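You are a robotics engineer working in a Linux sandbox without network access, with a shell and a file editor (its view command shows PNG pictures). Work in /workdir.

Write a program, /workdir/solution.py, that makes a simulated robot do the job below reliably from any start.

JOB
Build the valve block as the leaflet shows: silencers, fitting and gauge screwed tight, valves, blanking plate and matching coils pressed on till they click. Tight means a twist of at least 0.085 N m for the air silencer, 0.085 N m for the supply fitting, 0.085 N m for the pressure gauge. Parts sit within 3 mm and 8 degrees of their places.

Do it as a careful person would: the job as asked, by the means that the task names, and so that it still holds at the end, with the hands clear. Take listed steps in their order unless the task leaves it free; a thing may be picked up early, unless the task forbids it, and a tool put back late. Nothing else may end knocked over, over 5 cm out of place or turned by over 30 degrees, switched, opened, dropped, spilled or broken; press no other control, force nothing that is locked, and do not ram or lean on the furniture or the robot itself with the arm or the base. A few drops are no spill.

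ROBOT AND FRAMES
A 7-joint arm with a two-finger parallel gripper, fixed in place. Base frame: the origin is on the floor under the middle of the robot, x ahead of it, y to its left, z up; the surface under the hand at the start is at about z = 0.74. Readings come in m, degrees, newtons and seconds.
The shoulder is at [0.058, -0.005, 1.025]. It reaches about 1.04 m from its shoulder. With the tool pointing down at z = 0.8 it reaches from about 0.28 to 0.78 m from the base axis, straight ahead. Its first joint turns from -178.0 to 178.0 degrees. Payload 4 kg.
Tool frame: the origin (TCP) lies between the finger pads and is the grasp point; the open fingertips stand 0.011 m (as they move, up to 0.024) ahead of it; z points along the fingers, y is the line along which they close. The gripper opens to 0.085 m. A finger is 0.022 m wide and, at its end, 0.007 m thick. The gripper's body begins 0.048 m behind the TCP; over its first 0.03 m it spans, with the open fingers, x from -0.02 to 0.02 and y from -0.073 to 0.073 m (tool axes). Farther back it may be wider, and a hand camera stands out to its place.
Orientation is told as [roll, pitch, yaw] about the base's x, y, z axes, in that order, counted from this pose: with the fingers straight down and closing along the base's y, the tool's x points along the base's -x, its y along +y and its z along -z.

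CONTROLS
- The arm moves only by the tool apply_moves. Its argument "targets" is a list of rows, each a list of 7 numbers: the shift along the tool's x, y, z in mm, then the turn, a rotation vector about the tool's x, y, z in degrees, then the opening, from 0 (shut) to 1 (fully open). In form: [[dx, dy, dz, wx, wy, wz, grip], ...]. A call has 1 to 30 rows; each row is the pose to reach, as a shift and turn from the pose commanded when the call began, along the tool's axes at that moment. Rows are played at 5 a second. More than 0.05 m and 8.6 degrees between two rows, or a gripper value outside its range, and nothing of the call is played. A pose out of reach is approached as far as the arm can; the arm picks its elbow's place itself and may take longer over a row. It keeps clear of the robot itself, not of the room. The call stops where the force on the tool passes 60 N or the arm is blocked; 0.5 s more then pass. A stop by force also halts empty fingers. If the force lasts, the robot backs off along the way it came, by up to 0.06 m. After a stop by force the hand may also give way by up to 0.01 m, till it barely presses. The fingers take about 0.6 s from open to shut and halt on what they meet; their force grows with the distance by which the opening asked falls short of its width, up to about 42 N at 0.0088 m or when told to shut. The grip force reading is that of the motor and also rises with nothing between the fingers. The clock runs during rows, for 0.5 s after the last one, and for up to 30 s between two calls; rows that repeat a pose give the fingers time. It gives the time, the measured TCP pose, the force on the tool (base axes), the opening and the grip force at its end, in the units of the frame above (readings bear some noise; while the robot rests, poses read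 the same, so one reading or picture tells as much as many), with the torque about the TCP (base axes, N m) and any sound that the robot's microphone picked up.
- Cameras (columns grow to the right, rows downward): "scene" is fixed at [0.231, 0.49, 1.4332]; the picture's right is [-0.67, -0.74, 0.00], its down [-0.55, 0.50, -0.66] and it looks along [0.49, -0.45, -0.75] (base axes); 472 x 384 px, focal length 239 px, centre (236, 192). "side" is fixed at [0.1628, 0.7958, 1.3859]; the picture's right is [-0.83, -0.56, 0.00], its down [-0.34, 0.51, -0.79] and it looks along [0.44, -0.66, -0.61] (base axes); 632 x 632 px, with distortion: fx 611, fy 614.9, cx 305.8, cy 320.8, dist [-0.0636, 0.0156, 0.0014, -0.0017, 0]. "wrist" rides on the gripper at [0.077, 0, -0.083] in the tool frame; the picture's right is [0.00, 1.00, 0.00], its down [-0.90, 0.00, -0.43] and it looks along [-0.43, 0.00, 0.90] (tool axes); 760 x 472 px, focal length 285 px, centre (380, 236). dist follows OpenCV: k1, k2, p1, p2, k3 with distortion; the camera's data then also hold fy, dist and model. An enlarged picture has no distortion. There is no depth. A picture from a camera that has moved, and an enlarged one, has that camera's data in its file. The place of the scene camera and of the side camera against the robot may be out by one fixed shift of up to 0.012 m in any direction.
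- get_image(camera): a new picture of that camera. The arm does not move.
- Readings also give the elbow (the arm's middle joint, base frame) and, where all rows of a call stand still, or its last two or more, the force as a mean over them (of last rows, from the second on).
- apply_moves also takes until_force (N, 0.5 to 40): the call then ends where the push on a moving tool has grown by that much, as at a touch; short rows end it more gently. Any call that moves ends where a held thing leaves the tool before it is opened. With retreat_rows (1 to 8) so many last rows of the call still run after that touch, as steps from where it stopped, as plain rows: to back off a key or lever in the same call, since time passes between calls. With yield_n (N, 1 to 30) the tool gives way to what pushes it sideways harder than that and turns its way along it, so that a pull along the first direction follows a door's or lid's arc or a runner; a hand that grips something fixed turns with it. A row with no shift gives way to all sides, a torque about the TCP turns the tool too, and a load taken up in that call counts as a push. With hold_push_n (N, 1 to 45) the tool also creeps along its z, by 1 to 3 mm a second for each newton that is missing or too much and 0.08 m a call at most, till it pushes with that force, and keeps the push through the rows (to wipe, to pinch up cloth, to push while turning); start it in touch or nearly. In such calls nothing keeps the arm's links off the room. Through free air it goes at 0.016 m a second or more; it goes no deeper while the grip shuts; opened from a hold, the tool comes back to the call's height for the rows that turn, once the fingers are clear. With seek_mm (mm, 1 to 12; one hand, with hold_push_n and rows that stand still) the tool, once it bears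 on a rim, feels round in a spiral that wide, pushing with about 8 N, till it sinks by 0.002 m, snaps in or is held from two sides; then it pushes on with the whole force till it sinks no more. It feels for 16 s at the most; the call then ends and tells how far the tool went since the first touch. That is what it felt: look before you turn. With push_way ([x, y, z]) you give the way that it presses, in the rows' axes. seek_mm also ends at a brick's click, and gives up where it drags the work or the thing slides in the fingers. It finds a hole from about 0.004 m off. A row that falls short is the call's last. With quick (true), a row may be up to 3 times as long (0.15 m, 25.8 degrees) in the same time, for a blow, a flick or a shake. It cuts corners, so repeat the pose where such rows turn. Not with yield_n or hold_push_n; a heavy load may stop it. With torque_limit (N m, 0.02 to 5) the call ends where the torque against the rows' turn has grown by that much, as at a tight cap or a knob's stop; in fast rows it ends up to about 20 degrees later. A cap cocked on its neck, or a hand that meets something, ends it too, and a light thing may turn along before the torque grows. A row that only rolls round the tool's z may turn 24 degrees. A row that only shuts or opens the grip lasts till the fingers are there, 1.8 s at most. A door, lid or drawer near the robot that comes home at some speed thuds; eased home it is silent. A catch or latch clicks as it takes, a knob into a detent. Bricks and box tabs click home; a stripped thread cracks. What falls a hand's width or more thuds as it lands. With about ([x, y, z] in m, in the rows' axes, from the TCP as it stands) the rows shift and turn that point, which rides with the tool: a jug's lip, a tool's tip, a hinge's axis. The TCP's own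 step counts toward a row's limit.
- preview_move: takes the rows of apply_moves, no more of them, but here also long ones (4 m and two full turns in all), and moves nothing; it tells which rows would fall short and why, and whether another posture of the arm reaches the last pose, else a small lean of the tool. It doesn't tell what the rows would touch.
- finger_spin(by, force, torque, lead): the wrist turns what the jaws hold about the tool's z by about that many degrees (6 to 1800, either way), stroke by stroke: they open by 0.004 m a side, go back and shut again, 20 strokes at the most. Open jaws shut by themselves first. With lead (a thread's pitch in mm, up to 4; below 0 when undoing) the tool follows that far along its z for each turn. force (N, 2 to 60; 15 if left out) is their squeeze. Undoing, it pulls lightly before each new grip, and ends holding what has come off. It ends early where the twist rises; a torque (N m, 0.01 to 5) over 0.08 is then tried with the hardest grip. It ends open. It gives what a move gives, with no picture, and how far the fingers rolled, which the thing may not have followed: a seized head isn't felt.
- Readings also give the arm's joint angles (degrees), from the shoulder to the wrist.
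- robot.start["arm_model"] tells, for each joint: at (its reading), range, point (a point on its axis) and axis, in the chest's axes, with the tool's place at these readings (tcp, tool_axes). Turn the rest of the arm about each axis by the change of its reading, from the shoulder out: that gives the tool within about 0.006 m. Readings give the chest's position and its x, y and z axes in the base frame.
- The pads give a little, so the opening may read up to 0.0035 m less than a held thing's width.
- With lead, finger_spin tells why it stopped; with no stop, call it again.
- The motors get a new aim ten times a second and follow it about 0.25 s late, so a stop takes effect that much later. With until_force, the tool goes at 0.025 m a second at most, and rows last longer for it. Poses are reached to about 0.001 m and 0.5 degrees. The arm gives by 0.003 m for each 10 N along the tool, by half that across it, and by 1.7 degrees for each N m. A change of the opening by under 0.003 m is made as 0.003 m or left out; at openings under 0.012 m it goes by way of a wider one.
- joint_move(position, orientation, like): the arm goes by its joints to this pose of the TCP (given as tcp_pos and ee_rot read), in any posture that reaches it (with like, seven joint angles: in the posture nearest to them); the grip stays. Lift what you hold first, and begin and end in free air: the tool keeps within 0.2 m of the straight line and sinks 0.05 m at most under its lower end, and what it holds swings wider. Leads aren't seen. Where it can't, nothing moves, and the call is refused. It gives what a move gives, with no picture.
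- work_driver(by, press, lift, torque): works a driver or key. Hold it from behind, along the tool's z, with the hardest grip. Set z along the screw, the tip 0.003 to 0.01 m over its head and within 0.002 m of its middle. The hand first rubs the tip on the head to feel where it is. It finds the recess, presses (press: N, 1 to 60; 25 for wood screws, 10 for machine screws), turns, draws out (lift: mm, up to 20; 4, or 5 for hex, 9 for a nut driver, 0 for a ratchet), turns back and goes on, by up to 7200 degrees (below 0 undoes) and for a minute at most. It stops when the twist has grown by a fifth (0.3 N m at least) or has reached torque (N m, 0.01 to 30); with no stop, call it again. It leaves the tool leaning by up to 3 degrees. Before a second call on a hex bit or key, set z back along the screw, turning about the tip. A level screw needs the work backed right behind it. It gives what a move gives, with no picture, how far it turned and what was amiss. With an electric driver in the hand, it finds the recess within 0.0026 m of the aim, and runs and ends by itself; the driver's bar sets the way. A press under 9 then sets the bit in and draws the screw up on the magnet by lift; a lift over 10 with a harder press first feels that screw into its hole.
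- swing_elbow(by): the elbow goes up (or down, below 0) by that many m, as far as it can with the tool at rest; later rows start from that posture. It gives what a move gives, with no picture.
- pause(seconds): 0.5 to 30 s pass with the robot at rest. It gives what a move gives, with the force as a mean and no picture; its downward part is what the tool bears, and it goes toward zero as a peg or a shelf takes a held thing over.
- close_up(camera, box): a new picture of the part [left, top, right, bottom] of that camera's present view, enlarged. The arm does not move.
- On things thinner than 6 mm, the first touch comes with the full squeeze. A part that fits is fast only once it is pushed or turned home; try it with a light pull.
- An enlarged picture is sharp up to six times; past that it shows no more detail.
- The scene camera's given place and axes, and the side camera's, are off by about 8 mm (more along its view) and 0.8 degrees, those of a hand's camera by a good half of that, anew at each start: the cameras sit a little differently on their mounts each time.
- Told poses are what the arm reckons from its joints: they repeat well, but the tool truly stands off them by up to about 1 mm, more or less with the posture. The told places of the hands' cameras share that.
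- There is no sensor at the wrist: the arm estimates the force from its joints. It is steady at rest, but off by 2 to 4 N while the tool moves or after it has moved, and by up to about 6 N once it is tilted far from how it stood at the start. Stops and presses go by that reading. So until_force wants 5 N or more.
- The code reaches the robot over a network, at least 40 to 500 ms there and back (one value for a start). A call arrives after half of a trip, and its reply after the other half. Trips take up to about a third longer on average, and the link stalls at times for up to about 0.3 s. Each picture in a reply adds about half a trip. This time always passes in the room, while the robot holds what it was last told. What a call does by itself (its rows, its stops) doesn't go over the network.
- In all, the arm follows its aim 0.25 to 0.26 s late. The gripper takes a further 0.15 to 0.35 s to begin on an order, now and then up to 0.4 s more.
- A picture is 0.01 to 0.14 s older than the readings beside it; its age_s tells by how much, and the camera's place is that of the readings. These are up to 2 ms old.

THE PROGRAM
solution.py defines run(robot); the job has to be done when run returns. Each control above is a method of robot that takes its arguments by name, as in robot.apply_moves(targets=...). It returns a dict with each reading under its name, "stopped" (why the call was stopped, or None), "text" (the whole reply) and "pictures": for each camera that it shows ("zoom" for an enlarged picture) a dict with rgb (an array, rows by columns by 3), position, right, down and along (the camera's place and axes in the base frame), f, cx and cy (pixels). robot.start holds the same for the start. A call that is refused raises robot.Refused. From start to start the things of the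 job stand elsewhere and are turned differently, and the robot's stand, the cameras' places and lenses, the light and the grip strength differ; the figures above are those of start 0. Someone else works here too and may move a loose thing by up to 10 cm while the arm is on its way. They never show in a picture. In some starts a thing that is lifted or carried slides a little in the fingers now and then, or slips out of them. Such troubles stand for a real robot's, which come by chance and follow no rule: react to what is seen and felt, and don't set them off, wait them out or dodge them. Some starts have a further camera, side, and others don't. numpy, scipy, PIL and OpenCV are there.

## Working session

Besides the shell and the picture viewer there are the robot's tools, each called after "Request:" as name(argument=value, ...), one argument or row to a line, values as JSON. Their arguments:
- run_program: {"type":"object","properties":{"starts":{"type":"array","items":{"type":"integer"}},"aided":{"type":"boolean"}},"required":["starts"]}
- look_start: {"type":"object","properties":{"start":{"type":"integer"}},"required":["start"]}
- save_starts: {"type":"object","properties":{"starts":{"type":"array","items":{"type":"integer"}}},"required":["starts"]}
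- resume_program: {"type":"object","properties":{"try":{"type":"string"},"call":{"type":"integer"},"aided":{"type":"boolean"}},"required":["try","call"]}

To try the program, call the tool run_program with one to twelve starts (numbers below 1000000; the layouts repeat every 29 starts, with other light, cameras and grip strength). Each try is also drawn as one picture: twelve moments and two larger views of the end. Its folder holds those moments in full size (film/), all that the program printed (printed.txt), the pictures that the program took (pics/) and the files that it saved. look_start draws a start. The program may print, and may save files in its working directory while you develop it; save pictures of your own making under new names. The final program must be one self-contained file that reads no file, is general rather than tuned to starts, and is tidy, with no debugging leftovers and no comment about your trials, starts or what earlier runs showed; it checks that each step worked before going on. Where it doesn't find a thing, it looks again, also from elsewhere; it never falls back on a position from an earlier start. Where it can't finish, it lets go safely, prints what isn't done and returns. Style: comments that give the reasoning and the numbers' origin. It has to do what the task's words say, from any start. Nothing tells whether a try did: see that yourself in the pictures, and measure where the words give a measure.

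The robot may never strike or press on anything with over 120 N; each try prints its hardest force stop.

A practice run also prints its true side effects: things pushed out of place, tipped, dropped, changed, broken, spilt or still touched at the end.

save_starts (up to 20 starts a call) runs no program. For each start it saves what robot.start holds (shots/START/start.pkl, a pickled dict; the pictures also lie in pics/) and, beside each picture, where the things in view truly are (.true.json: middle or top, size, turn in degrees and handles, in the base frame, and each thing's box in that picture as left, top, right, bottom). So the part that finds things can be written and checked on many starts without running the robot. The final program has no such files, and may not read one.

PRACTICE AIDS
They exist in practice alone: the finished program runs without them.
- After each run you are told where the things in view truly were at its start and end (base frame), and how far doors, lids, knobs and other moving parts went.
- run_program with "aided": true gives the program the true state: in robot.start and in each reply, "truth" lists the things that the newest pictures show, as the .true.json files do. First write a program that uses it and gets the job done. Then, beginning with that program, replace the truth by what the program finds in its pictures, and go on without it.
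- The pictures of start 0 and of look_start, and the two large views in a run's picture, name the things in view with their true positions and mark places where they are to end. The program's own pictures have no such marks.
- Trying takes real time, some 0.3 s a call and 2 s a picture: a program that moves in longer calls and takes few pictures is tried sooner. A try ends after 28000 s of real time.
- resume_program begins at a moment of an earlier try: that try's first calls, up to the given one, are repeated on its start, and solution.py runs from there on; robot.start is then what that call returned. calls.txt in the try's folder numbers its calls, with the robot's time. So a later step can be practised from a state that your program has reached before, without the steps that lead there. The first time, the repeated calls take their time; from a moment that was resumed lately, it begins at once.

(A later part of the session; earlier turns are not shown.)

Request:
run_program(
  starts=[5029,5039,5040,5041,5042,5043,5045,5046,5047,5048],
)

```text
start 5029: the program ran to its end; ended at 1364 s after 615 calls; force stops 0; side effects: none; picture: runs/045_start5029/film.png
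truly, at the start (base frame, m): valve manifold middle [0.592, 0.34, 0.756], turned -91.0 degrees; air silencer middle [0.523, 0.667, 0.748], turned 162.0 degrees; air silencer middle [0.473, 0.681, 0.748], turned -7.0 degrees; supply fitting middle [0.434, 0.544, 0.749], turned -77.0 degrees; pressure gauge middle [0.485, 0.398, 0.76], turned 9.0 degrees; blue valve middle [0.42, 0.312, 0.75], turned -175.0 degrees; red valve middle [0.723, -0.066, 0.75], turned 74.0 degrees; yellow valve middle [0.659, 0.031, 0.755], turned -12.0 degrees; blanking plate middle [0.498, 0.14, 0.752], turned -176.0 degrees; blue solenoid coil middle [0.642, -0.12, 0.753], turned 69.0 degrees; red solenoid coil middle [0.496, -0.001, 0.753], turned -88.0 degrees; yellow solenoid coil middle [0.409, -0.028, 0.753], turned -52.0 degrees; valve holder middle [0.6, 0.047, 0.747], turned -99.0 degrees; valve block leaflet middle [0.774, 0.344, 0.873], turned -90.0 degrees
truly, at the end (base frame, m): valve manifold middle [0.592, 0.34, 0.756], turned -92.0 degrees; air silencer middle [0.571, 0.45, 0.785], turned 151.0 degrees; air silencer middle [0.623, 0.449, 0.785], turned 61.0 degrees; supply fitting middle [0.569, 0.4, 0.782], turned 149.0 degrees; pressure gauge middle [0.619, 0.399, 0.79], turned -139.0 degrees; blue valve middle [0.595, 0.353, 0.797], turned -92.0 degrees; red valve middle [0.594, 0.313, 0.796], turned -92.0 degrees; yellow valve middle [0.592, 0.273, 0.797], turned -92.0 degrees; blanking plate middle [0.591, 0.233, 0.776], turned -92.0 degrees; blue solenoid coil middle [0.617, 0.352, 0.815], turned 132.0 degrees; red solenoid coil middle [0.615, 0.312, 0.815], turned -45.0 degrees; yellow solenoid coil middle [0.614, 0.272, 0.815], turned -18.0 degrees; valve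 holder middle [0.6, 0.046, 0.747], turned -99.0 degrees; valve block leaflet middle [0.774, 0.344, 0.873], turned -90.0 degrees
Looking again: the silencer 1 is not as it was.
The valve block is built.

start 5039: the program ran to its end; ended at 1570 s after 727 calls; force stops 0; side effects: none; picture: runs/045_start5039/film.png
truly, at the start (base frame, m): valve manifold middle [0.648, 0.064, 0.756], turned -88.0 degrees; air silencer middle [0.643, 0.432, 0.748], turned -123.0 degrees; air silencer middle [0.471, 0.108, 0.748], turned -130.0 degrees; supply fitting middle [0.668, 0.3, 0.749], turned -39.0 degrees; pressure gauge middle [0.549, 0.135, 0.76], turned 53.0 degrees; blue valve middle [0.441, -0.164, 0.75], turned 120.0 degrees; red valve middle [0.552, -0.315, 0.75], turned -37.0 degrees; yellow valve middle [0.507, -0.025, 0.75], turned 9.0 degrees; blanking plate middle [0.804, -0.256, 0.752], turned -67.0 degrees; blue solenoid coil middle [0.52, -0.224, 0.753], turned -13.0 degrees; red solenoid coil middle [0.779, -0.188, 0.753], turned 53.0 degrees; yellow solenoid coil middle [0.724, -0.288, 0.753], turned -33.0 degrees; valve block leaflet middle [0.813, 0.075, 0.873], turned -90.0 degrees; valve holder middle [0.628, -0.195, 0.747], turned -90.0 degrees; fitting holder middle [0.625, 0.365, 0.747], turned -114.0 degrees
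truly, at the end (base frame, m): valve manifold middle [0.648, 0.057, 0.756], turned -88.0 degrees; air silencer middle [0.619, 0.166, 0.785], turned -25.0 degrees; air silencer middle [0.67, 0.168, 0.785], turned 124.0 degrees; supply fitting middle [0.621, 0.116, 0.782], turned 93.0 degrees; pressure gauge middle [0.671, 0.118, 0.79], turned -137.0 degrees; blue valve middle [0.649, 0.07, 0.796], turned -88.0 degrees; red valve middle [0.651, 0.03, 0.796], turned -88.0 degrees; yellow valve middle [0.653, -0.01, 0.797], turned -88.0 degrees; blanking plate middle [0.654, -0.05, 0.776], turned -87.0 degrees; blue solenoid coil middle [0.671, 0.071, 0.815], turned 18.0 degrees; red solenoid coil middle [0.673, 0.031, 0.815], turned 121.0 degrees; yellow solenoid coil middle [0.675, -0.009, 0.815], turned 1.0 degrees; valve block leaflet middle [0.813, 0.075, 0.873], turned -90.0 degrees; valve holder middle [0.618, -0.193, 0.747], turned -85.0 degrees
Looking again: the blue valve slipped out of the fingers.
Looking again: the yellow valve slipped out of the fingers.
Looking again: the blue coil slipped out of the fingers.
The valve block is built.

start 5040: the program ran to its end; ended at 1750 s after 748 calls; force stops 0; side effects: none; picture: runs/045_start5040/film.png
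truly, at the start (base frame, m): valve manifold middle [0.645, 0.186, 0.756], turned -85.0 degrees; air silencer middle [0.484, 0.28, 0.748], turned -67.0 degrees; air silencer middle [0.542, 0.289, 0.748], turned -26.0 degrees; supply fitting middle [0.497, 0.169, 0.749], turned -153.0 degrees; pressure gauge middle [0.723, 0.467, 0.76], turned 54.0 degrees; blue valve middle [0.682, -0.021, 0.75], turned 165.0 degrees; red valve middle [0.764, -0.26, 0.75], turned 42.0 degrees; yellow valve middle [0.495, -0.075, 0.75], turned 63.0 degrees; blanking plate middle [0.465, 0.051, 0.752], turned -106.0 degrees; blue solenoid coil middle [0.518, -0.02, 0.753], turned -90.0 degrees; red solenoid coil middle [0.551, 0.149, 0.753], turned -142.0 degrees; yellow solenoid coil middle [0.489, -0.169, 0.753], turned -36.0 degrees
truly, at the end (base frame, m): valve manifold middle [0.642, 0.185, 0.756], turned -86.0 degrees; air silencer middle [0.61, 0.294, 0.785], turned -56.0 degrees; air silencer middle [0.662, 0.297, 0.785], turned 128.0 degrees; supply fitting middle [0.613, 0.244, 0.782], turned 3.0 degrees; pressure gauge middle [0.663, 0.247, 0.79], turned -173.0 degrees; blue valve middle [0.643, 0.199, 0.797], turned -86.0 degrees; red valve middle [0.645, 0.159, 0.797], turned -86.0 degrees; yellow valve middle [0.648, 0.119, 0.797], turned -86.0 degrees; blanking plate middle [0.65, 0.079, 0.776], turned -86.0 degrees; blue solenoid coil middle [0.665, 0.2, 0.815], turned -58.0 degrees; red solenoid coil middle [0.667, 0.16, 0.815], turned -116.0 degrees; yellow solenoid coil middle [0.67, 0.12, 0.815], turned 5.0 degrees; valve holder middle [0.628, -0.095, 0.747], turned -90.0 degrees; valve block leaflet middle [0.817, 0.141, 0.873], turned -90.0 degrees
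Looking again: the silencer 2 slipped out of the fingers.
Looking again: the silencer 2 slipped out of the fingers.
Looking again: the fitting is not as it was.
Looking again: the gauge slipped out of the fingers.
Looking again: the red valve slipped out of the fingers.
The valve block is built.

start 5041: the program ran to its end; ended at 1838 s after 905 calls; force stops 0; side effects: none; picture: runs/045_start5041/film.png
truly, at the start (base frame, m): valve manifold middle [0.748, 0.053, 0.756], turned -85.0 degrees; air silencer middle [0.768, 0.359, 0.748], turned 42.0 degrees; air silencer middle [0.638, 0.003, 0.748], turned -103.0 degrees; supply fitting middle [0.609, 0.26, 0.749], turned -144.0 degrees; pressure gauge middle [0.652, 0.395, 0.76], turned 156.0 degrees; blue valve middle [0.899, -0.22, 0.75], turned -31.0 degrees; red valve middle [0.617, -0.107, 0.75], turned 120.0 degrees; yellow valve middle [0.834, -0.356, 0.75], turned -158.0 degrees; blanking plate middle [0.598, 0.105, 0.752], turned 128.0 degrees; blue solenoid coil middle [0.591, -0.309, 0.753], turned 50.0 degrees; red solenoid coil middle [0.579, -0.226, 0.753], turned 121.0 degrees; yellow solenoid coil middle [0.65, -0.25, 0.753], turned -29.0 degrees
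truly, at the end (base frame, m): valve manifold middle [0.743, 0.051, 0.756], turned -87.0 degrees; air silencer middle [0.712, 0.16, 0.785], turned -23.0 degrees; air silencer middle [0.764, 0.163, 0.785], turned 37.0 degrees; supply fitting middle [0.715, 0.11, 0.782], turned 4.0 degrees; pressure gauge middle [0.765, 0.113, 0.79], turned -137.0 degrees; blue valve middle [0.744, 0.064, 0.797], turned -87.0 degrees; red valve middle [0.746, 0.025, 0.796], turned -87.0 degrees; yellow valve middle [0.748, -0.015, 0.797], turned -87.0 degrees; blanking plate middle [0.75, -0.055, 0.776], turned -87.0 degrees; blue solenoid coil middle [0.766, 0.065, 0.815], turned 79.0 degrees; red solenoid coil middle [0.768, 0.026, 0.815], turned 122.0 degrees; yellow solenoid coil middle [0.77, -0.014, 0.815], turned 1.0 degrees; valve block leaflet middle [0.917, 0.07, 0.873], turned -90.0 degrees; valve holder middle [0.729, -0.195, 0.747], turned -90.0 degrees
Looking again: the silencer 1 slipped out of the fingers.
Looking again: the silencer 1 slipped out of the fingers.
Looking again: the silencer 2 slipped out of the fingers.
Looking again: the red valve slipped out of the fingers.
Looking again: the plate slipped out of the fingers.
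The valve block is built.

start 5042: the program ran to its end; ended at 1354 s after 632 calls; force stops 0; side effects: none; picture: runs/045_start5042/film.png
truly, at the start (base frame, m): valve manifold middle [0.746, 0.026, 0.756], turned -86.0 degrees; air silencer middle [0.807, 0.374, 0.748], turned -111.0 degrees; air silencer middle [0.589, 0.262, 0.748], turned 151.0 degrees; supply fitting middle [0.561, -0.056, 0.749], turned -8.0 degrees; pressure gauge middle [0.61, 0.355, 0.76], turned -89.0 degrees; blue valve middle [0.816, -0.284, 0.752], turned 1.0 degrees; red valve middle [0.592, -0.151, 0.75], turned -55.0 degrees; yellow valve middle [0.651, -0.292, 0.75], turned -4.0 degrees; blanking plate middle [0.602, 0.036, 0.752], turned 103.0 degrees; blue solenoid coil middle [0.559, -0.299, 0.753], turned -93.0 degrees; red solenoid coil middle [0.842, -0.402, 0.753], turned 40.0 degrees; yellow solenoid coil middle [0.626, -0.38, 0.753], turned 44.0 degrees; valve holder middle [0.746, -0.222, 0.747], turned -89.0 degrees
truly, at the end (base frame, m): valve manifold middle [0.742, 0.026, 0.756], turned -87.0 degrees; air silencer middle [0.764, 0.137, 0.785], turned -176.0 degrees; air silencer middle [0.712, 0.135, 0.785], turned 125.0 degrees; supply fitting middle [0.714, 0.085, 0.782], turned 93.0 degrees; pressure gauge middle [0.764, 0.087, 0.79], turned 117.0 degrees; blue valve middle [0.743, 0.039, 0.797], turned -87.0 degrees; red valve middle [0.745, -0.001, 0.797], turned -87.0 degrees; yellow valve middle [0.748, -0.041, 0.796], turned -87.0 degrees; blanking plate middle [0.749, -0.081, 0.776], turned 93.0 degrees; blue solenoid coil middle [0.765, 0.04, 0.815], turned -43.0 degrees; red solenoid coil middle [0.767, 0.0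, 0.815], turned -164.0 degrees; yellow solenoid coil middle [0.77, -0.039, 0.815], turned 75.0 degrees; valve holder middle [0.744, -0.221, 0.747], turned -87.0 degrees; valve block leaflet middle [0.917, 0.02, 0.873], turned -90.0 degrees
The valve block is built.

start 5043: the program ran to its end; ended at 1529 s after 703 calls; force stops 0; side effects: none; picture: runs/045_start5043/film.png
truly, at the start (base frame, m): valve manifold middle [0.636, 0.12, 0.756], turned -90.0 degrees; air silencer middle [0.694, 0.382, 0.748], turned 5.0 degrees; air silencer middle [0.621, 0.48, 0.748], turned -154.0 degrees; supply fitting middle [0.659, 0.282, 0.749], turned 170.0 degrees; pressure gauge middle [0.538, 0.251, 0.76], turned -47.0 degrees; blue valve middle [0.51, -0.029, 0.75], turned 107.0 degrees; red valve middle [0.508, -0.322, 0.75], turned 55.0 degrees; yellow valve middle [0.508, 0.122, 0.75], turned -157.0 degrees; blanking plate middle [0.757, -0.167, 0.752], turned 7.0 degrees; blue solenoid coil middle [0.673, -0.283, 0.753], turned 33.0 degrees; red solenoid coil middle [0.514, -0.191, 0.753], turned 146.0 degrees; yellow solenoid coil middle [0.508, -0.125, 0.753], turned -120.0 degrees
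truly, at the end (base frame, m): valve manifold middle [0.637, 0.121, 0.756], turned -90.0 degrees; air silencer middle [0.612, 0.231, 0.785], turned 36.0 degrees; air silencer middle [0.664, 0.231, 0.785], turned -145.0 degrees; supply fitting middle [0.612, 0.181, 0.782], turned 61.0 degrees; pressure gauge middle [0.662, 0.181, 0.79], turned -141.0 degrees; blue valve middle [0.638, 0.134, 0.797], turned -90.0 degrees; red valve middle [0.639, 0.094, 0.797], turned -90.0 degrees; yellow valve middle [0.639, 0.054, 0.797], turned -90.0 degrees; blanking plate middle [0.638, 0.014, 0.776], turned 90.0 degrees; blue solenoid coil middle [0.66, 0.134, 0.815], turned 59.0 degrees; red solenoid coil middle [0.661, 0.094, 0.815], turned 178.0 degrees; yellow solenoid coil middle [0.661, 0.054, 0.815], turned 70.0 degrees; valve holder middle [0.628, -0.144, 0.747], turned -90.0 degrees; valve block leaflet middle [0.817, 0.12, 0.873], turned -90.0 degrees; fitting holder middle [0.593, 0.358, 0.747], turned -90.0 degrees
Looking again: the yellow coil slipped out of the fingers.
Looking again: the yellow coil slipped out of the fingers.
The valve block is built.

start 5045: the program ran to its end; ended at 1422 s after 598 calls; force stops 0; side effects: none; picture: runs/045_start5045/film.png
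truly, at the start (base frame, m): valve manifold middle [0.686, 0.17, 0.756], turned -90.0 degrees; air silencer middle [0.728, 0.364, 0.748], turned -167.0 degrees; air silencer middle [0.604, 0.269, 0.748], turned -174.0 degrees; supply fitting middle [0.554, 0.336, 0.749], turned 177.0 degrees; pressure gauge middle [0.561, 0.11, 0.76], turned 5.0 degrees; blue valve middle [0.8, -0.168, 0.75], turned -131.0 degrees; red valve middle [0.593, -0.134, 0.75], turned -79.0 degrees; yellow valve middle [0.663, -0.257, 0.75], turned -36.0 degrees; blanking plate middle [0.581, 0.195, 0.752], turned 60.0 degrees; blue solenoid coil middle [0.59, -0.032, 0.753], turned -106.0 degrees; red solenoid coil middle [0.588, 0.028, 0.753], turned 145.0 degrees; yellow solenoid coil middle [0.568, -0.239, 0.753], turned 22.0 degrees; fitting holder middle [0.643, 0.41, 0.747], turned -90.0 degrees
truly, at the end (base frame, m): valve manifold middle [0.687, 0.17, 0.756], turned -90.0 degrees; air silencer middle [0.662, 0.28, 0.785], turned 120.0 degrees; air silencer middle [0.714, 0.28, 0.785], turned 120.0 degrees; supply fitting middle [0.662, 0.23, 0.782], turned 120.0 degrees; pressure gauge middle [0.712, 0.23, 0.79], turned 177.0 degrees; blue valve middle [0.689, 0.183, 0.796], turned -90.0 degrees; red valve middle [0.689, 0.143, 0.797], turned -90.0 degrees; yellow valve middle [0.689, 0.103, 0.796], turned -90.0 degrees; blanking plate middle [0.689, 0.063, 0.776], turned 90.0 degrees; blue solenoid coil middle [0.711, 0.183, 0.815], turned -104.0 degrees; red solenoid coil middle [0.711, 0.143, 0.815], turned 148.0 degrees; yellow solenoid coil middle [0.711, 0.103, 0.815], turned 46.0 degrees; valve holder middle [0.678, -0.096, 0.747], turned -90.0 degrees; valve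 block leaflet middle [0.865, 0.267, 0.873], turned -91.0 degrees; fitting holder middle [0.643, 0.409, 0.747], turned -90.0 degrees
The valve block is built.

start 5046: the program ran to its end; ended at 1642 s after 663 calls; force stops 0; side effects: none; picture: runs/045_start5046/film.png
truly, at the start (base frame, m): valve manifold middle [0.631, 0.19, 0.756], turned 46.0 degrees; air silencer middle [0.612, 0.355, 0.748], turned -112.0 degrees; air silencer middle [0.648, 0.559, 0.748], turned 143.0 degrees; supply fitting middle [0.548, 0.348, 0.749], turned 96.0 degrees; pressure gauge middle [0.566, 0.559, 0.76], turned -76.0 degrees; blue valve middle [0.743, -0.219, 0.75], turned -105.0 degrees; red valve middle [0.625, -0.168, 0.751], turned -139.0 degrees; yellow valve middle [0.862, -0.08, 0.75], turned 175.0 degrees; blanking plate middle [0.678, -0.022, 0.759], turned -90.0 degrees; blue solenoid coil middle [0.563, -0.062, 0.753], turned -53.0 degrees; red solenoid coil middle [0.536, 0.024, 0.753], turned 11.0 degrees; yellow solenoid coil middle [0.593, 0.022, 0.753], turned 118.0 degrees
truly, at the end (base frame, m): valve manifold middle [0.631, 0.189, 0.756], turned 46.0 degrees; air silencer middle [0.572, 0.093, 0.785], turned 50.0 degrees; air silencer middle [0.535, 0.129, 0.785], turned 109.0 degrees; supply fitting middle [0.607, 0.129, 0.782], turned 76.0 degrees; pressure gauge middle [0.571, 0.164, 0.79], turned -77.0 degrees; blue valve middle [0.621, 0.181, 0.796], turned 46.0 degrees; red valve middle [0.649, 0.21, 0.797], turned 46.0 degrees; yellow valve middle [0.677, 0.238, 0.797], turned 46.0 degrees; blanking plate middle [0.704, 0.267, 0.776], turned -134.0 degrees; blue solenoid coil middle [0.605, 0.196, 0.815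], turned -30.0 degrees; red solenoid coil middle [0.633, 0.225, 0.815], turned 31.0 degrees; yellow solenoid coil middle [0.661, 0.254, 0.815], turned 134.0 degrees; valve holder middle [0.678, -0.045, 0.747], turned -90.0 degrees; valve block leaflet middle [0.867, 0.22, 0.873], turned -90.0 degrees
Looking again: the fitting slipped out of the fingers.
The valve block is built.

start 5047: the program ran to its end; ended at 1426 s after 638 calls; force stops 0; side effects: none; picture: runs/045_start5047/film.png
truly, at the start (base frame, m): valve manifold middle [0.697, 0.125, 0.756], turned 85.0 degrees; air silencer middle [0.55, 0.505, 0.748], turned -169.0 degrees; air silencer middle [0.846, 0.408, 0.748], turned 58.0 degrees; supply fitting middle [0.6, 0.272, 0.749], turned 7.0 degrees; pressure gauge middle [0.699, 0.513, 0.76], turned 73.0 degrees; blue valve middle [0.686, -0.324, 0.75], turned -94.0 degrees; red valve middle [0.571, -0.057, 0.75], turned 35.0 degrees; yellow valve middle [0.556, 0.122, 0.75], turned 33.0 degrees; blanking plate middle [0.793, -0.189, 0.752], turned 149.0 degrees; blue solenoid coil middle [0.541, -0.163, 0.753], turned 22.0 degrees; red solenoid coil middle [0.604, -0.261, 0.753], turned 154.0 degrees; yellow solenoid coil middle [0.548, -0.261, 0.753], turned 73.0 degrees
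truly, at the end (base frame, m): valve manifold middle [0.699, 0.125, 0.756], turned 84.0 degrees; air silencer middle [0.661, 0.018, 0.785], turned 85.0 degrees; air silencer middle [0.712, 0.013, 0.785], turned 85.0 degrees; supply fitting middle [0.717, 0.063, 0.782], turned 84.0 degrees; pressure gauge middle [0.667, 0.068, 0.79], turned 87.0 degrees; blue valve middle [0.696, 0.112, 0.796], turned 84.0 degrees; red valve middle [0.7, 0.152, 0.797], turned 84.0 degrees; yellow valve middle [0.704, 0.192, 0.796], turned 84.0 degrees; blanking plate middle [0.708, 0.231, 0.776], turned 84.0 degrees; blue solenoid coil middle [0.674, 0.114, 0.815], turned 50.0 degrees; red solenoid coil middle [0.678, 0.154, 0.815], turned 177.0 degrees; yellow solenoid coil middle [0.682, 0.194, 0.815], turned 100.0 degrees; valve block leaflet middle [0.872, 0.141, 0.873], turned -90.0 degrees; valve holder middle [0.677, -0.145, 0.747], turned -90.0 degrees; fitting holder middle [0.643, 0.36, 0.747], turned -90.0 degrees
The valve block is built.

start 5048: the program ran to its end; ended at 1463 s after 578 calls; force stops 0; side effects: none; picture: runs/045_start5048/film.png
truly, at the start (base frame, m): valve manifold middle [0.673, 0.047, 0.756], turned -100.0 degrees; air silencer middle [0.696, 0.331, 0.748], turned -91.0 degrees; air silencer middle [0.535, 0.178, 0.748], turned 109.0 degrees; supply fitting middle [0.538, 0.076, 0.749], turned -130.0 degrees; pressure gauge middle [0.582, 0.381, 0.76], turned 79.0 degrees; blue valve middle [0.769, -0.409, 0.75], turned 20.0 degrees; red valve middle [0.53, -0.107, 0.75], turned -114.0 degrees; yellow valve middle [0.569, -0.194, 0.75], turned -2.0 degrees; blanking plate middle [0.531, -0.284, 0.752],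 turned 117.0 degrees; blue solenoid coil middle [0.527, 0.122, 0.753], turned -111.0 degrees; red solenoid coil middle [0.539, 0.003, 0.753], turned 21.0 degrees; yellow solenoid coil middle [0.483, -0.212, 0.753], turned -85.0 degrees; fitting holder middle [0.643, 0.26, 0.747], turned -90.0 degrees
truly, at the end (base frame, m): valve manifold middle [0.674, 0.047, 0.756], turned -101.0 degrees; air silencer middle [0.721, 0.15, 0.785], turned 139.0 degrees; air silencer middle [0.67, 0.159, 0.785], turned 24.0 degrees; supply fitting middle [0.661, 0.11, 0.782], turned 79.0 degrees; pressure gauge middle [0.71, 0.101, 0.79], turned -155.0 degrees; blue valve middle [0.678, 0.059, 0.797], turned -101.0 degrees; red valve middle [0.671, 0.02, 0.797], turned -100.0 degrees; yellow valve middle [0.664, -0.02, 0.797], turned -100.0 degrees; blanking plate middle [0.656, -0.059, 0.776], turned 80.0 degrees; blue solenoid coil middle [0.7, 0.055, 0.815], turned -128.0 degrees; red solenoid coil middle [0.693, 0.016, 0.815], turned 6.0 degrees; yellow solenoid coil middle [0.685, -0.024, 0.815], turned -70.0 degrees; valve block leaflet middle [0.861, 0.041, 0.873], turned -90.0 degrees; valve holder middle [0.675, -0.247, 0.747], turned -89.0 degrees; fitting holder middle [0.643, 0.26, 0.747], turned -90.0 degrees
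The valve block is built.
```

```bash
cd /workdir && md5sum solution.py keep/final_d.py && wc -l solution.py && python3 -m py_compile solution.py && echo compiled && grep -n -E "open\(|pickle|imwrite|\.save\(|truth|DEV|np\.load|json" solution.py | head; ls -d */ | head -50; ls -d runs/* 2>/dev/null | tail -15
```

```text
afe5c078bdba0972b8229db045cad0bf  solution.py
afe5c078bdba0972b8229db045cad0bf  keep/final_d.py
2209 solution.py
compiled
1722:    def to_open(self, name):
1761:        move = self.to_bench(name) or self.to_open(name)
__pycache__/
keep/
pics/
runs/
shots/
src/
start0/
v/
runs/044_start5025
runs/044_start5026
runs/044_start5027
runs/044_start5028
runs/044_start5044
runs/045_start5029
runs/045_start5039
runs/045_start5040
runs/045_start5041
runs/045_start5042
runs/045_start5043
runs/045_start5045
runs/045_start5046
runs/045_start5047
runs/045_start5048
```

```bash
cd /workdir && find . -maxdepth 3 -name "film.png" -newer keep/final_d.py | sort | tail -25; sed -n 1,60p chk.py
```

```text
import numpy as np
want=[(-110,26,785),(-110,-26,785),(-60,-26,782),(-60,24,790),(-13,None,796.5),(27,None,796.5),(67,None,796.5),(107,0,776),(-13,22,815),(27,22,815),(67,22,815)]
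D={
5020:((.649,.021,-91),[(.677,.13,.785),(.625,.131,.785),(.625,.081,.782),(.675,.08,.79),(.651,.034,.797),(.651,-.006,.797),(.65,-.047,.797),(.649,-.086,.776),(.673,.033,.815),(.673,-.007,.815),(.672,-.047,.815)]),
5021:((.649,.166,-93),[(.682,.275,.785),(.63,.277,.785),(.628,.228,.782),(.678,.225,.79),(.652,.179,.797),(.65,.139,.796),(.647,.099,.797),(.645,.059,.776),(.674,.178,.815),(.671,.138,.815),(.669,.098,.815)]),
5022:((.413,.5,-44),[(.353,.596,.785),(.317,.558,.785),(.353,.524,.782),(.387,.56,.79),(.405,.511,.797),(.434,.483,.797),(.463,.455,.797),(.491,.427,.776),(.42,.526,.815),(.449,.499,.815),(.478,.472,.815)]),
5023:((.65,.151,-87),[(.671,.263,.785),(.62,.26,.785),(.622,.21,.782),(.672,.213,.79),(.651,.164,.796),(.653,.124,.797),(.655,.085,.797),(.657,.045,.776),(.673,.165,.815),(.675,.126,.815),(.677,.086,.815)]),
5024:((.666,.146,-90),[(.642,.257,.785),(.694,.256,.785),(.642,.207,.782),(.692,.206,.79),(.668,.159,.797),(.668,.119,.797),(.668,.08,.797),(.667,.039,.776),(.69,.159,.815),(.69,.119,.815),(.69,.079,.815)]),
5025:((.65,.118,-92),[(.681,.227,.785),(.629,.229,.785),(.627,.179,.782),(.677,.177,.79),(.652,.131,.796),(.651,.092,.797),(.649,.051,.797),(.648,.011,.776),(.674,.131,.815),(.673,.091,.815),(.671,.051,.815)]),
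5026:((.476,.198,-78),[(.481,.311,.785),(.43,.3,.785),(.44,.252,.782),(.489,.262,.79),(.475,.211,.796),(.484,.172,.796),(.492,.133,.796),(.5,.093,.776),(.497,.215,.815),(.505,.176,.815),(.513,.137,.815)]),
5027:((.736,.058,-89),[(.761,.169,.785),(.709,.168,.785),(.71,.118,.782),(.76,.119,.79),(.737,.071,.796),(.738,.031,.796),(.739,-.009,.796),(.739,-.049,.776),(.759,.072,.815),(.76,.032,.815),(.761,-.008,.815)]),
5028:((.656,.211,-89),[(.682,.321,.785),(.63,.321,.785),(.631,.271,.782),(.681,.271,.79),(.658,.224,.797),(.658,.184,.796),(.658,.144,.796),(.658,.104,.776),(.68,.224,.815),(.68,.184,.815),(.68,.144,.815)]),
5044:((.7,.013,-90),[(.675,.123,.785),(.727,.122,.785),(.675,.073,.782),(.725,.072,.79),(.702,.026,.797),(.701,-.014,.796),(.701,-.054,.796),(.701,-.094,.776),(.724,.025,.815),(.723,-.015,.815),(.723,-.055,.815)]),
}
for s,((x,y,a),P) in D.items():
    a=np.radians(a); R=np.array([[np.cos(a),np.sin(a)],[-np.sin(a),np.cos(a)]]); P=np.array(P)
    L=np.c_[(P[:,:2]-[x,y])@R.T,P[:,2]]*1000
    L[:2]=L[:2][np.argsort(-L[:2,1])]
    # the manifold's reported middle is offset by its front rings
    W=np.array([(u,0 if v is None else v,w) for u,v,w in want]); e=L-W; off=np.median(e,0); off[2]=0
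    print(s,'common offset',off.round(1),'max dev',np.abs(e-off).max(0).round(1))
```

```bash
cd /workdir && ls runs/045_start5041 runs/045_start5041/film | head -40; for d in runs/045_*; do echo "== $d"; tail -4 $d/printed.txt; done
```

```text
runs/045_start5041:
calls.txt
film
film.png
pics
printed.txt
solution.py

runs/045_start5041/film:
00_0s.png
01_42s.png
02_112s.png
03_179s.png
04_253s.png
05_407s.png
06_563s.png
07_830s.png
08_1137s.png
09_1401s.png
10_1638s.png
11_1838s.png
== runs/045_start5029
Looking again: the silencer 1 is not as it was.
The valve block is built.
== runs/045_start5039
Looking again: the blue valve slipped out of the fingers.
Looking again: the yellow valve slipped out of the fingers.
Looking again: the blue coil slipped out of the fingers.
The valve block is built.
== runs/045_start5040
Looking again: the fitting is not as it was.
Looking again: the gauge slipped out of the fingers.
Looking again: the red valve slipped out of the fingers.
The valve block is built.
== runs/045_start5041
Looking again: the silencer 2 slipped out of the fingers.
Looking again: the red valve slipped out of the fingers.
Looking again: the plate slipped out of the fingers.
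The valve block is built.
== runs/045_start5042
The valve block is built.
== runs/045_start5043
Looking again: the yellow coil slipped out of the fingers.
Looking again: the yellow coil slipped out of the fingers.
The valve block is built.
== runs/045_start5045
The valve block is built.
== runs/045_start5046
Looking again: the fitting slipped out of the fingers.
The valve block is built.
== runs/045_start5047
The valve block is built.
== runs/045_start5048
The valve block is built.
```

View /workdir/runs/045_start5041/film.png

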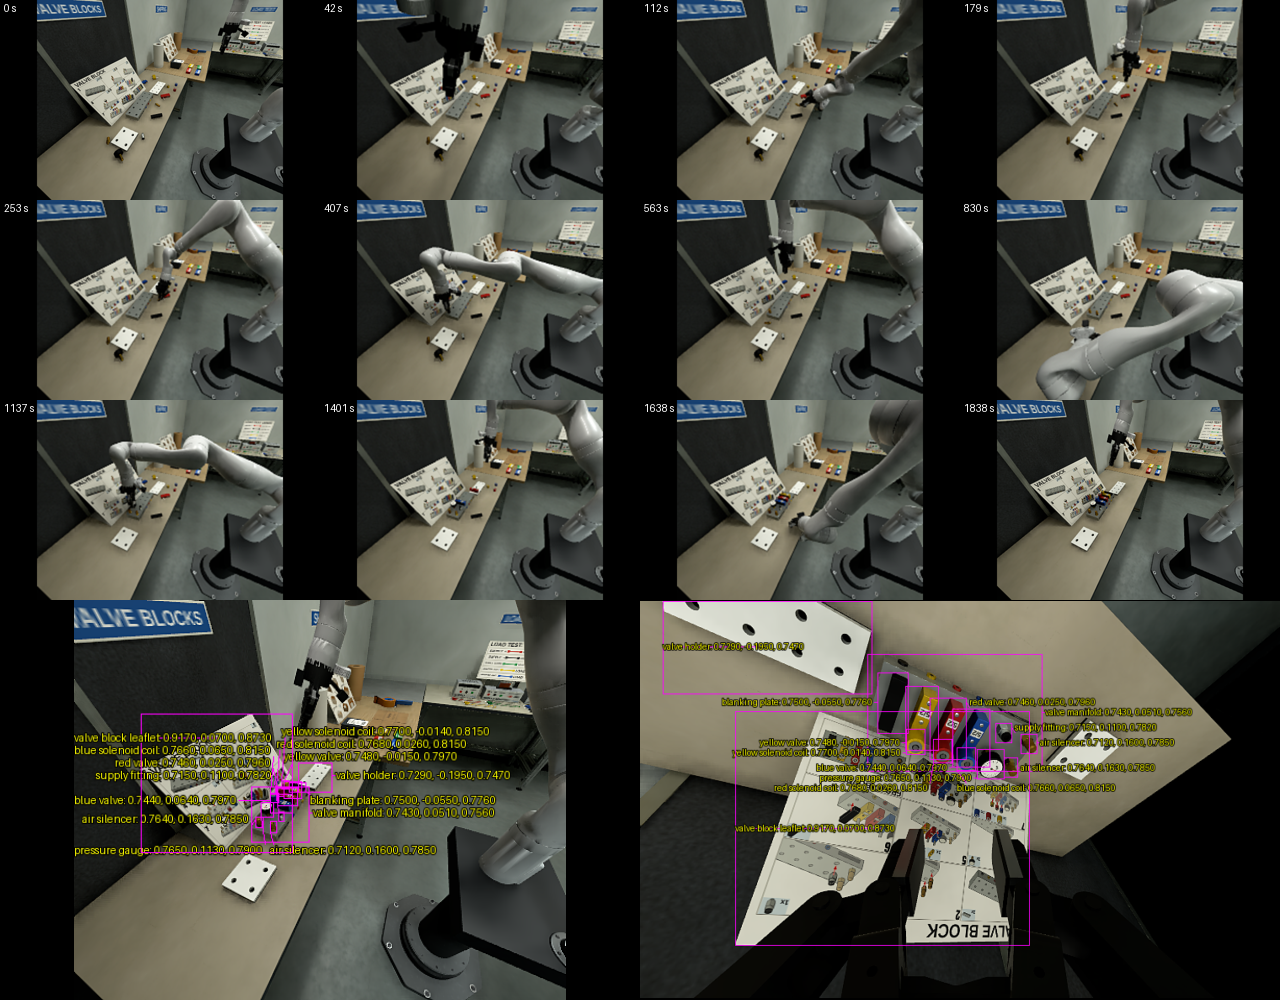

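```bash
cd /workdir && for d in runs/044_* runs/045_*; do md5sum $d/solution.py; done | awk '{print $1}' | sort | uniq -c; grep -c "slipped" runs/04[45]_*/printed.txt; grep -h -v -E "slipped|is built" runs/04[45]_*/printed.txt | sort | uniq -c
```

```text
     20 afe5c078bdba0972b8229db045cad0bf
runs/044_start5020/printed.txt:2
runs/044_start5021/printed.txt:0
runs/044_start5022/printed.txt:0
runs/044_start5023/printed.txt:1
runs/044_start5024/printed.txt:0
runs/044_start5025/printed.txt:0
runs/044_start5026/printed.txt:0
runs/044_start5027/printed.txt:2
runs/044_start5028/printed.txt:0
runs/044_start5044/printed.txt:0
runs/045_start5029/printed.txt:0
runs/045_start5039/printed.txt:3
runs/045_start5040/printed.txt:4
runs/045_start5041/printed.txt:5
runs/045_start5042/printed.txt:0
runs/045_start5043/printed.txt:2
runs/045_start5045/printed.txt:0
runs/045_start5046/printed.txt:1
runs/045_start5047/printed.txt:0
runs/045_start5048/printed.txt:0
      1 Looking again: the blue valve did not click.
      1 Looking again: the fitting is not as it was.
      1 Looking again: the gauge did not come tight.
      1 Looking again: the plate is not as it was.
      1 Looking again: the silencer 1 is not as it was.
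      1 Looking again: the silencer 2 is not as it was.
      1 Looking again: the silencer 2 was not gripped as planned.
      1 Looking again: the yellow valve does not sit right.
```

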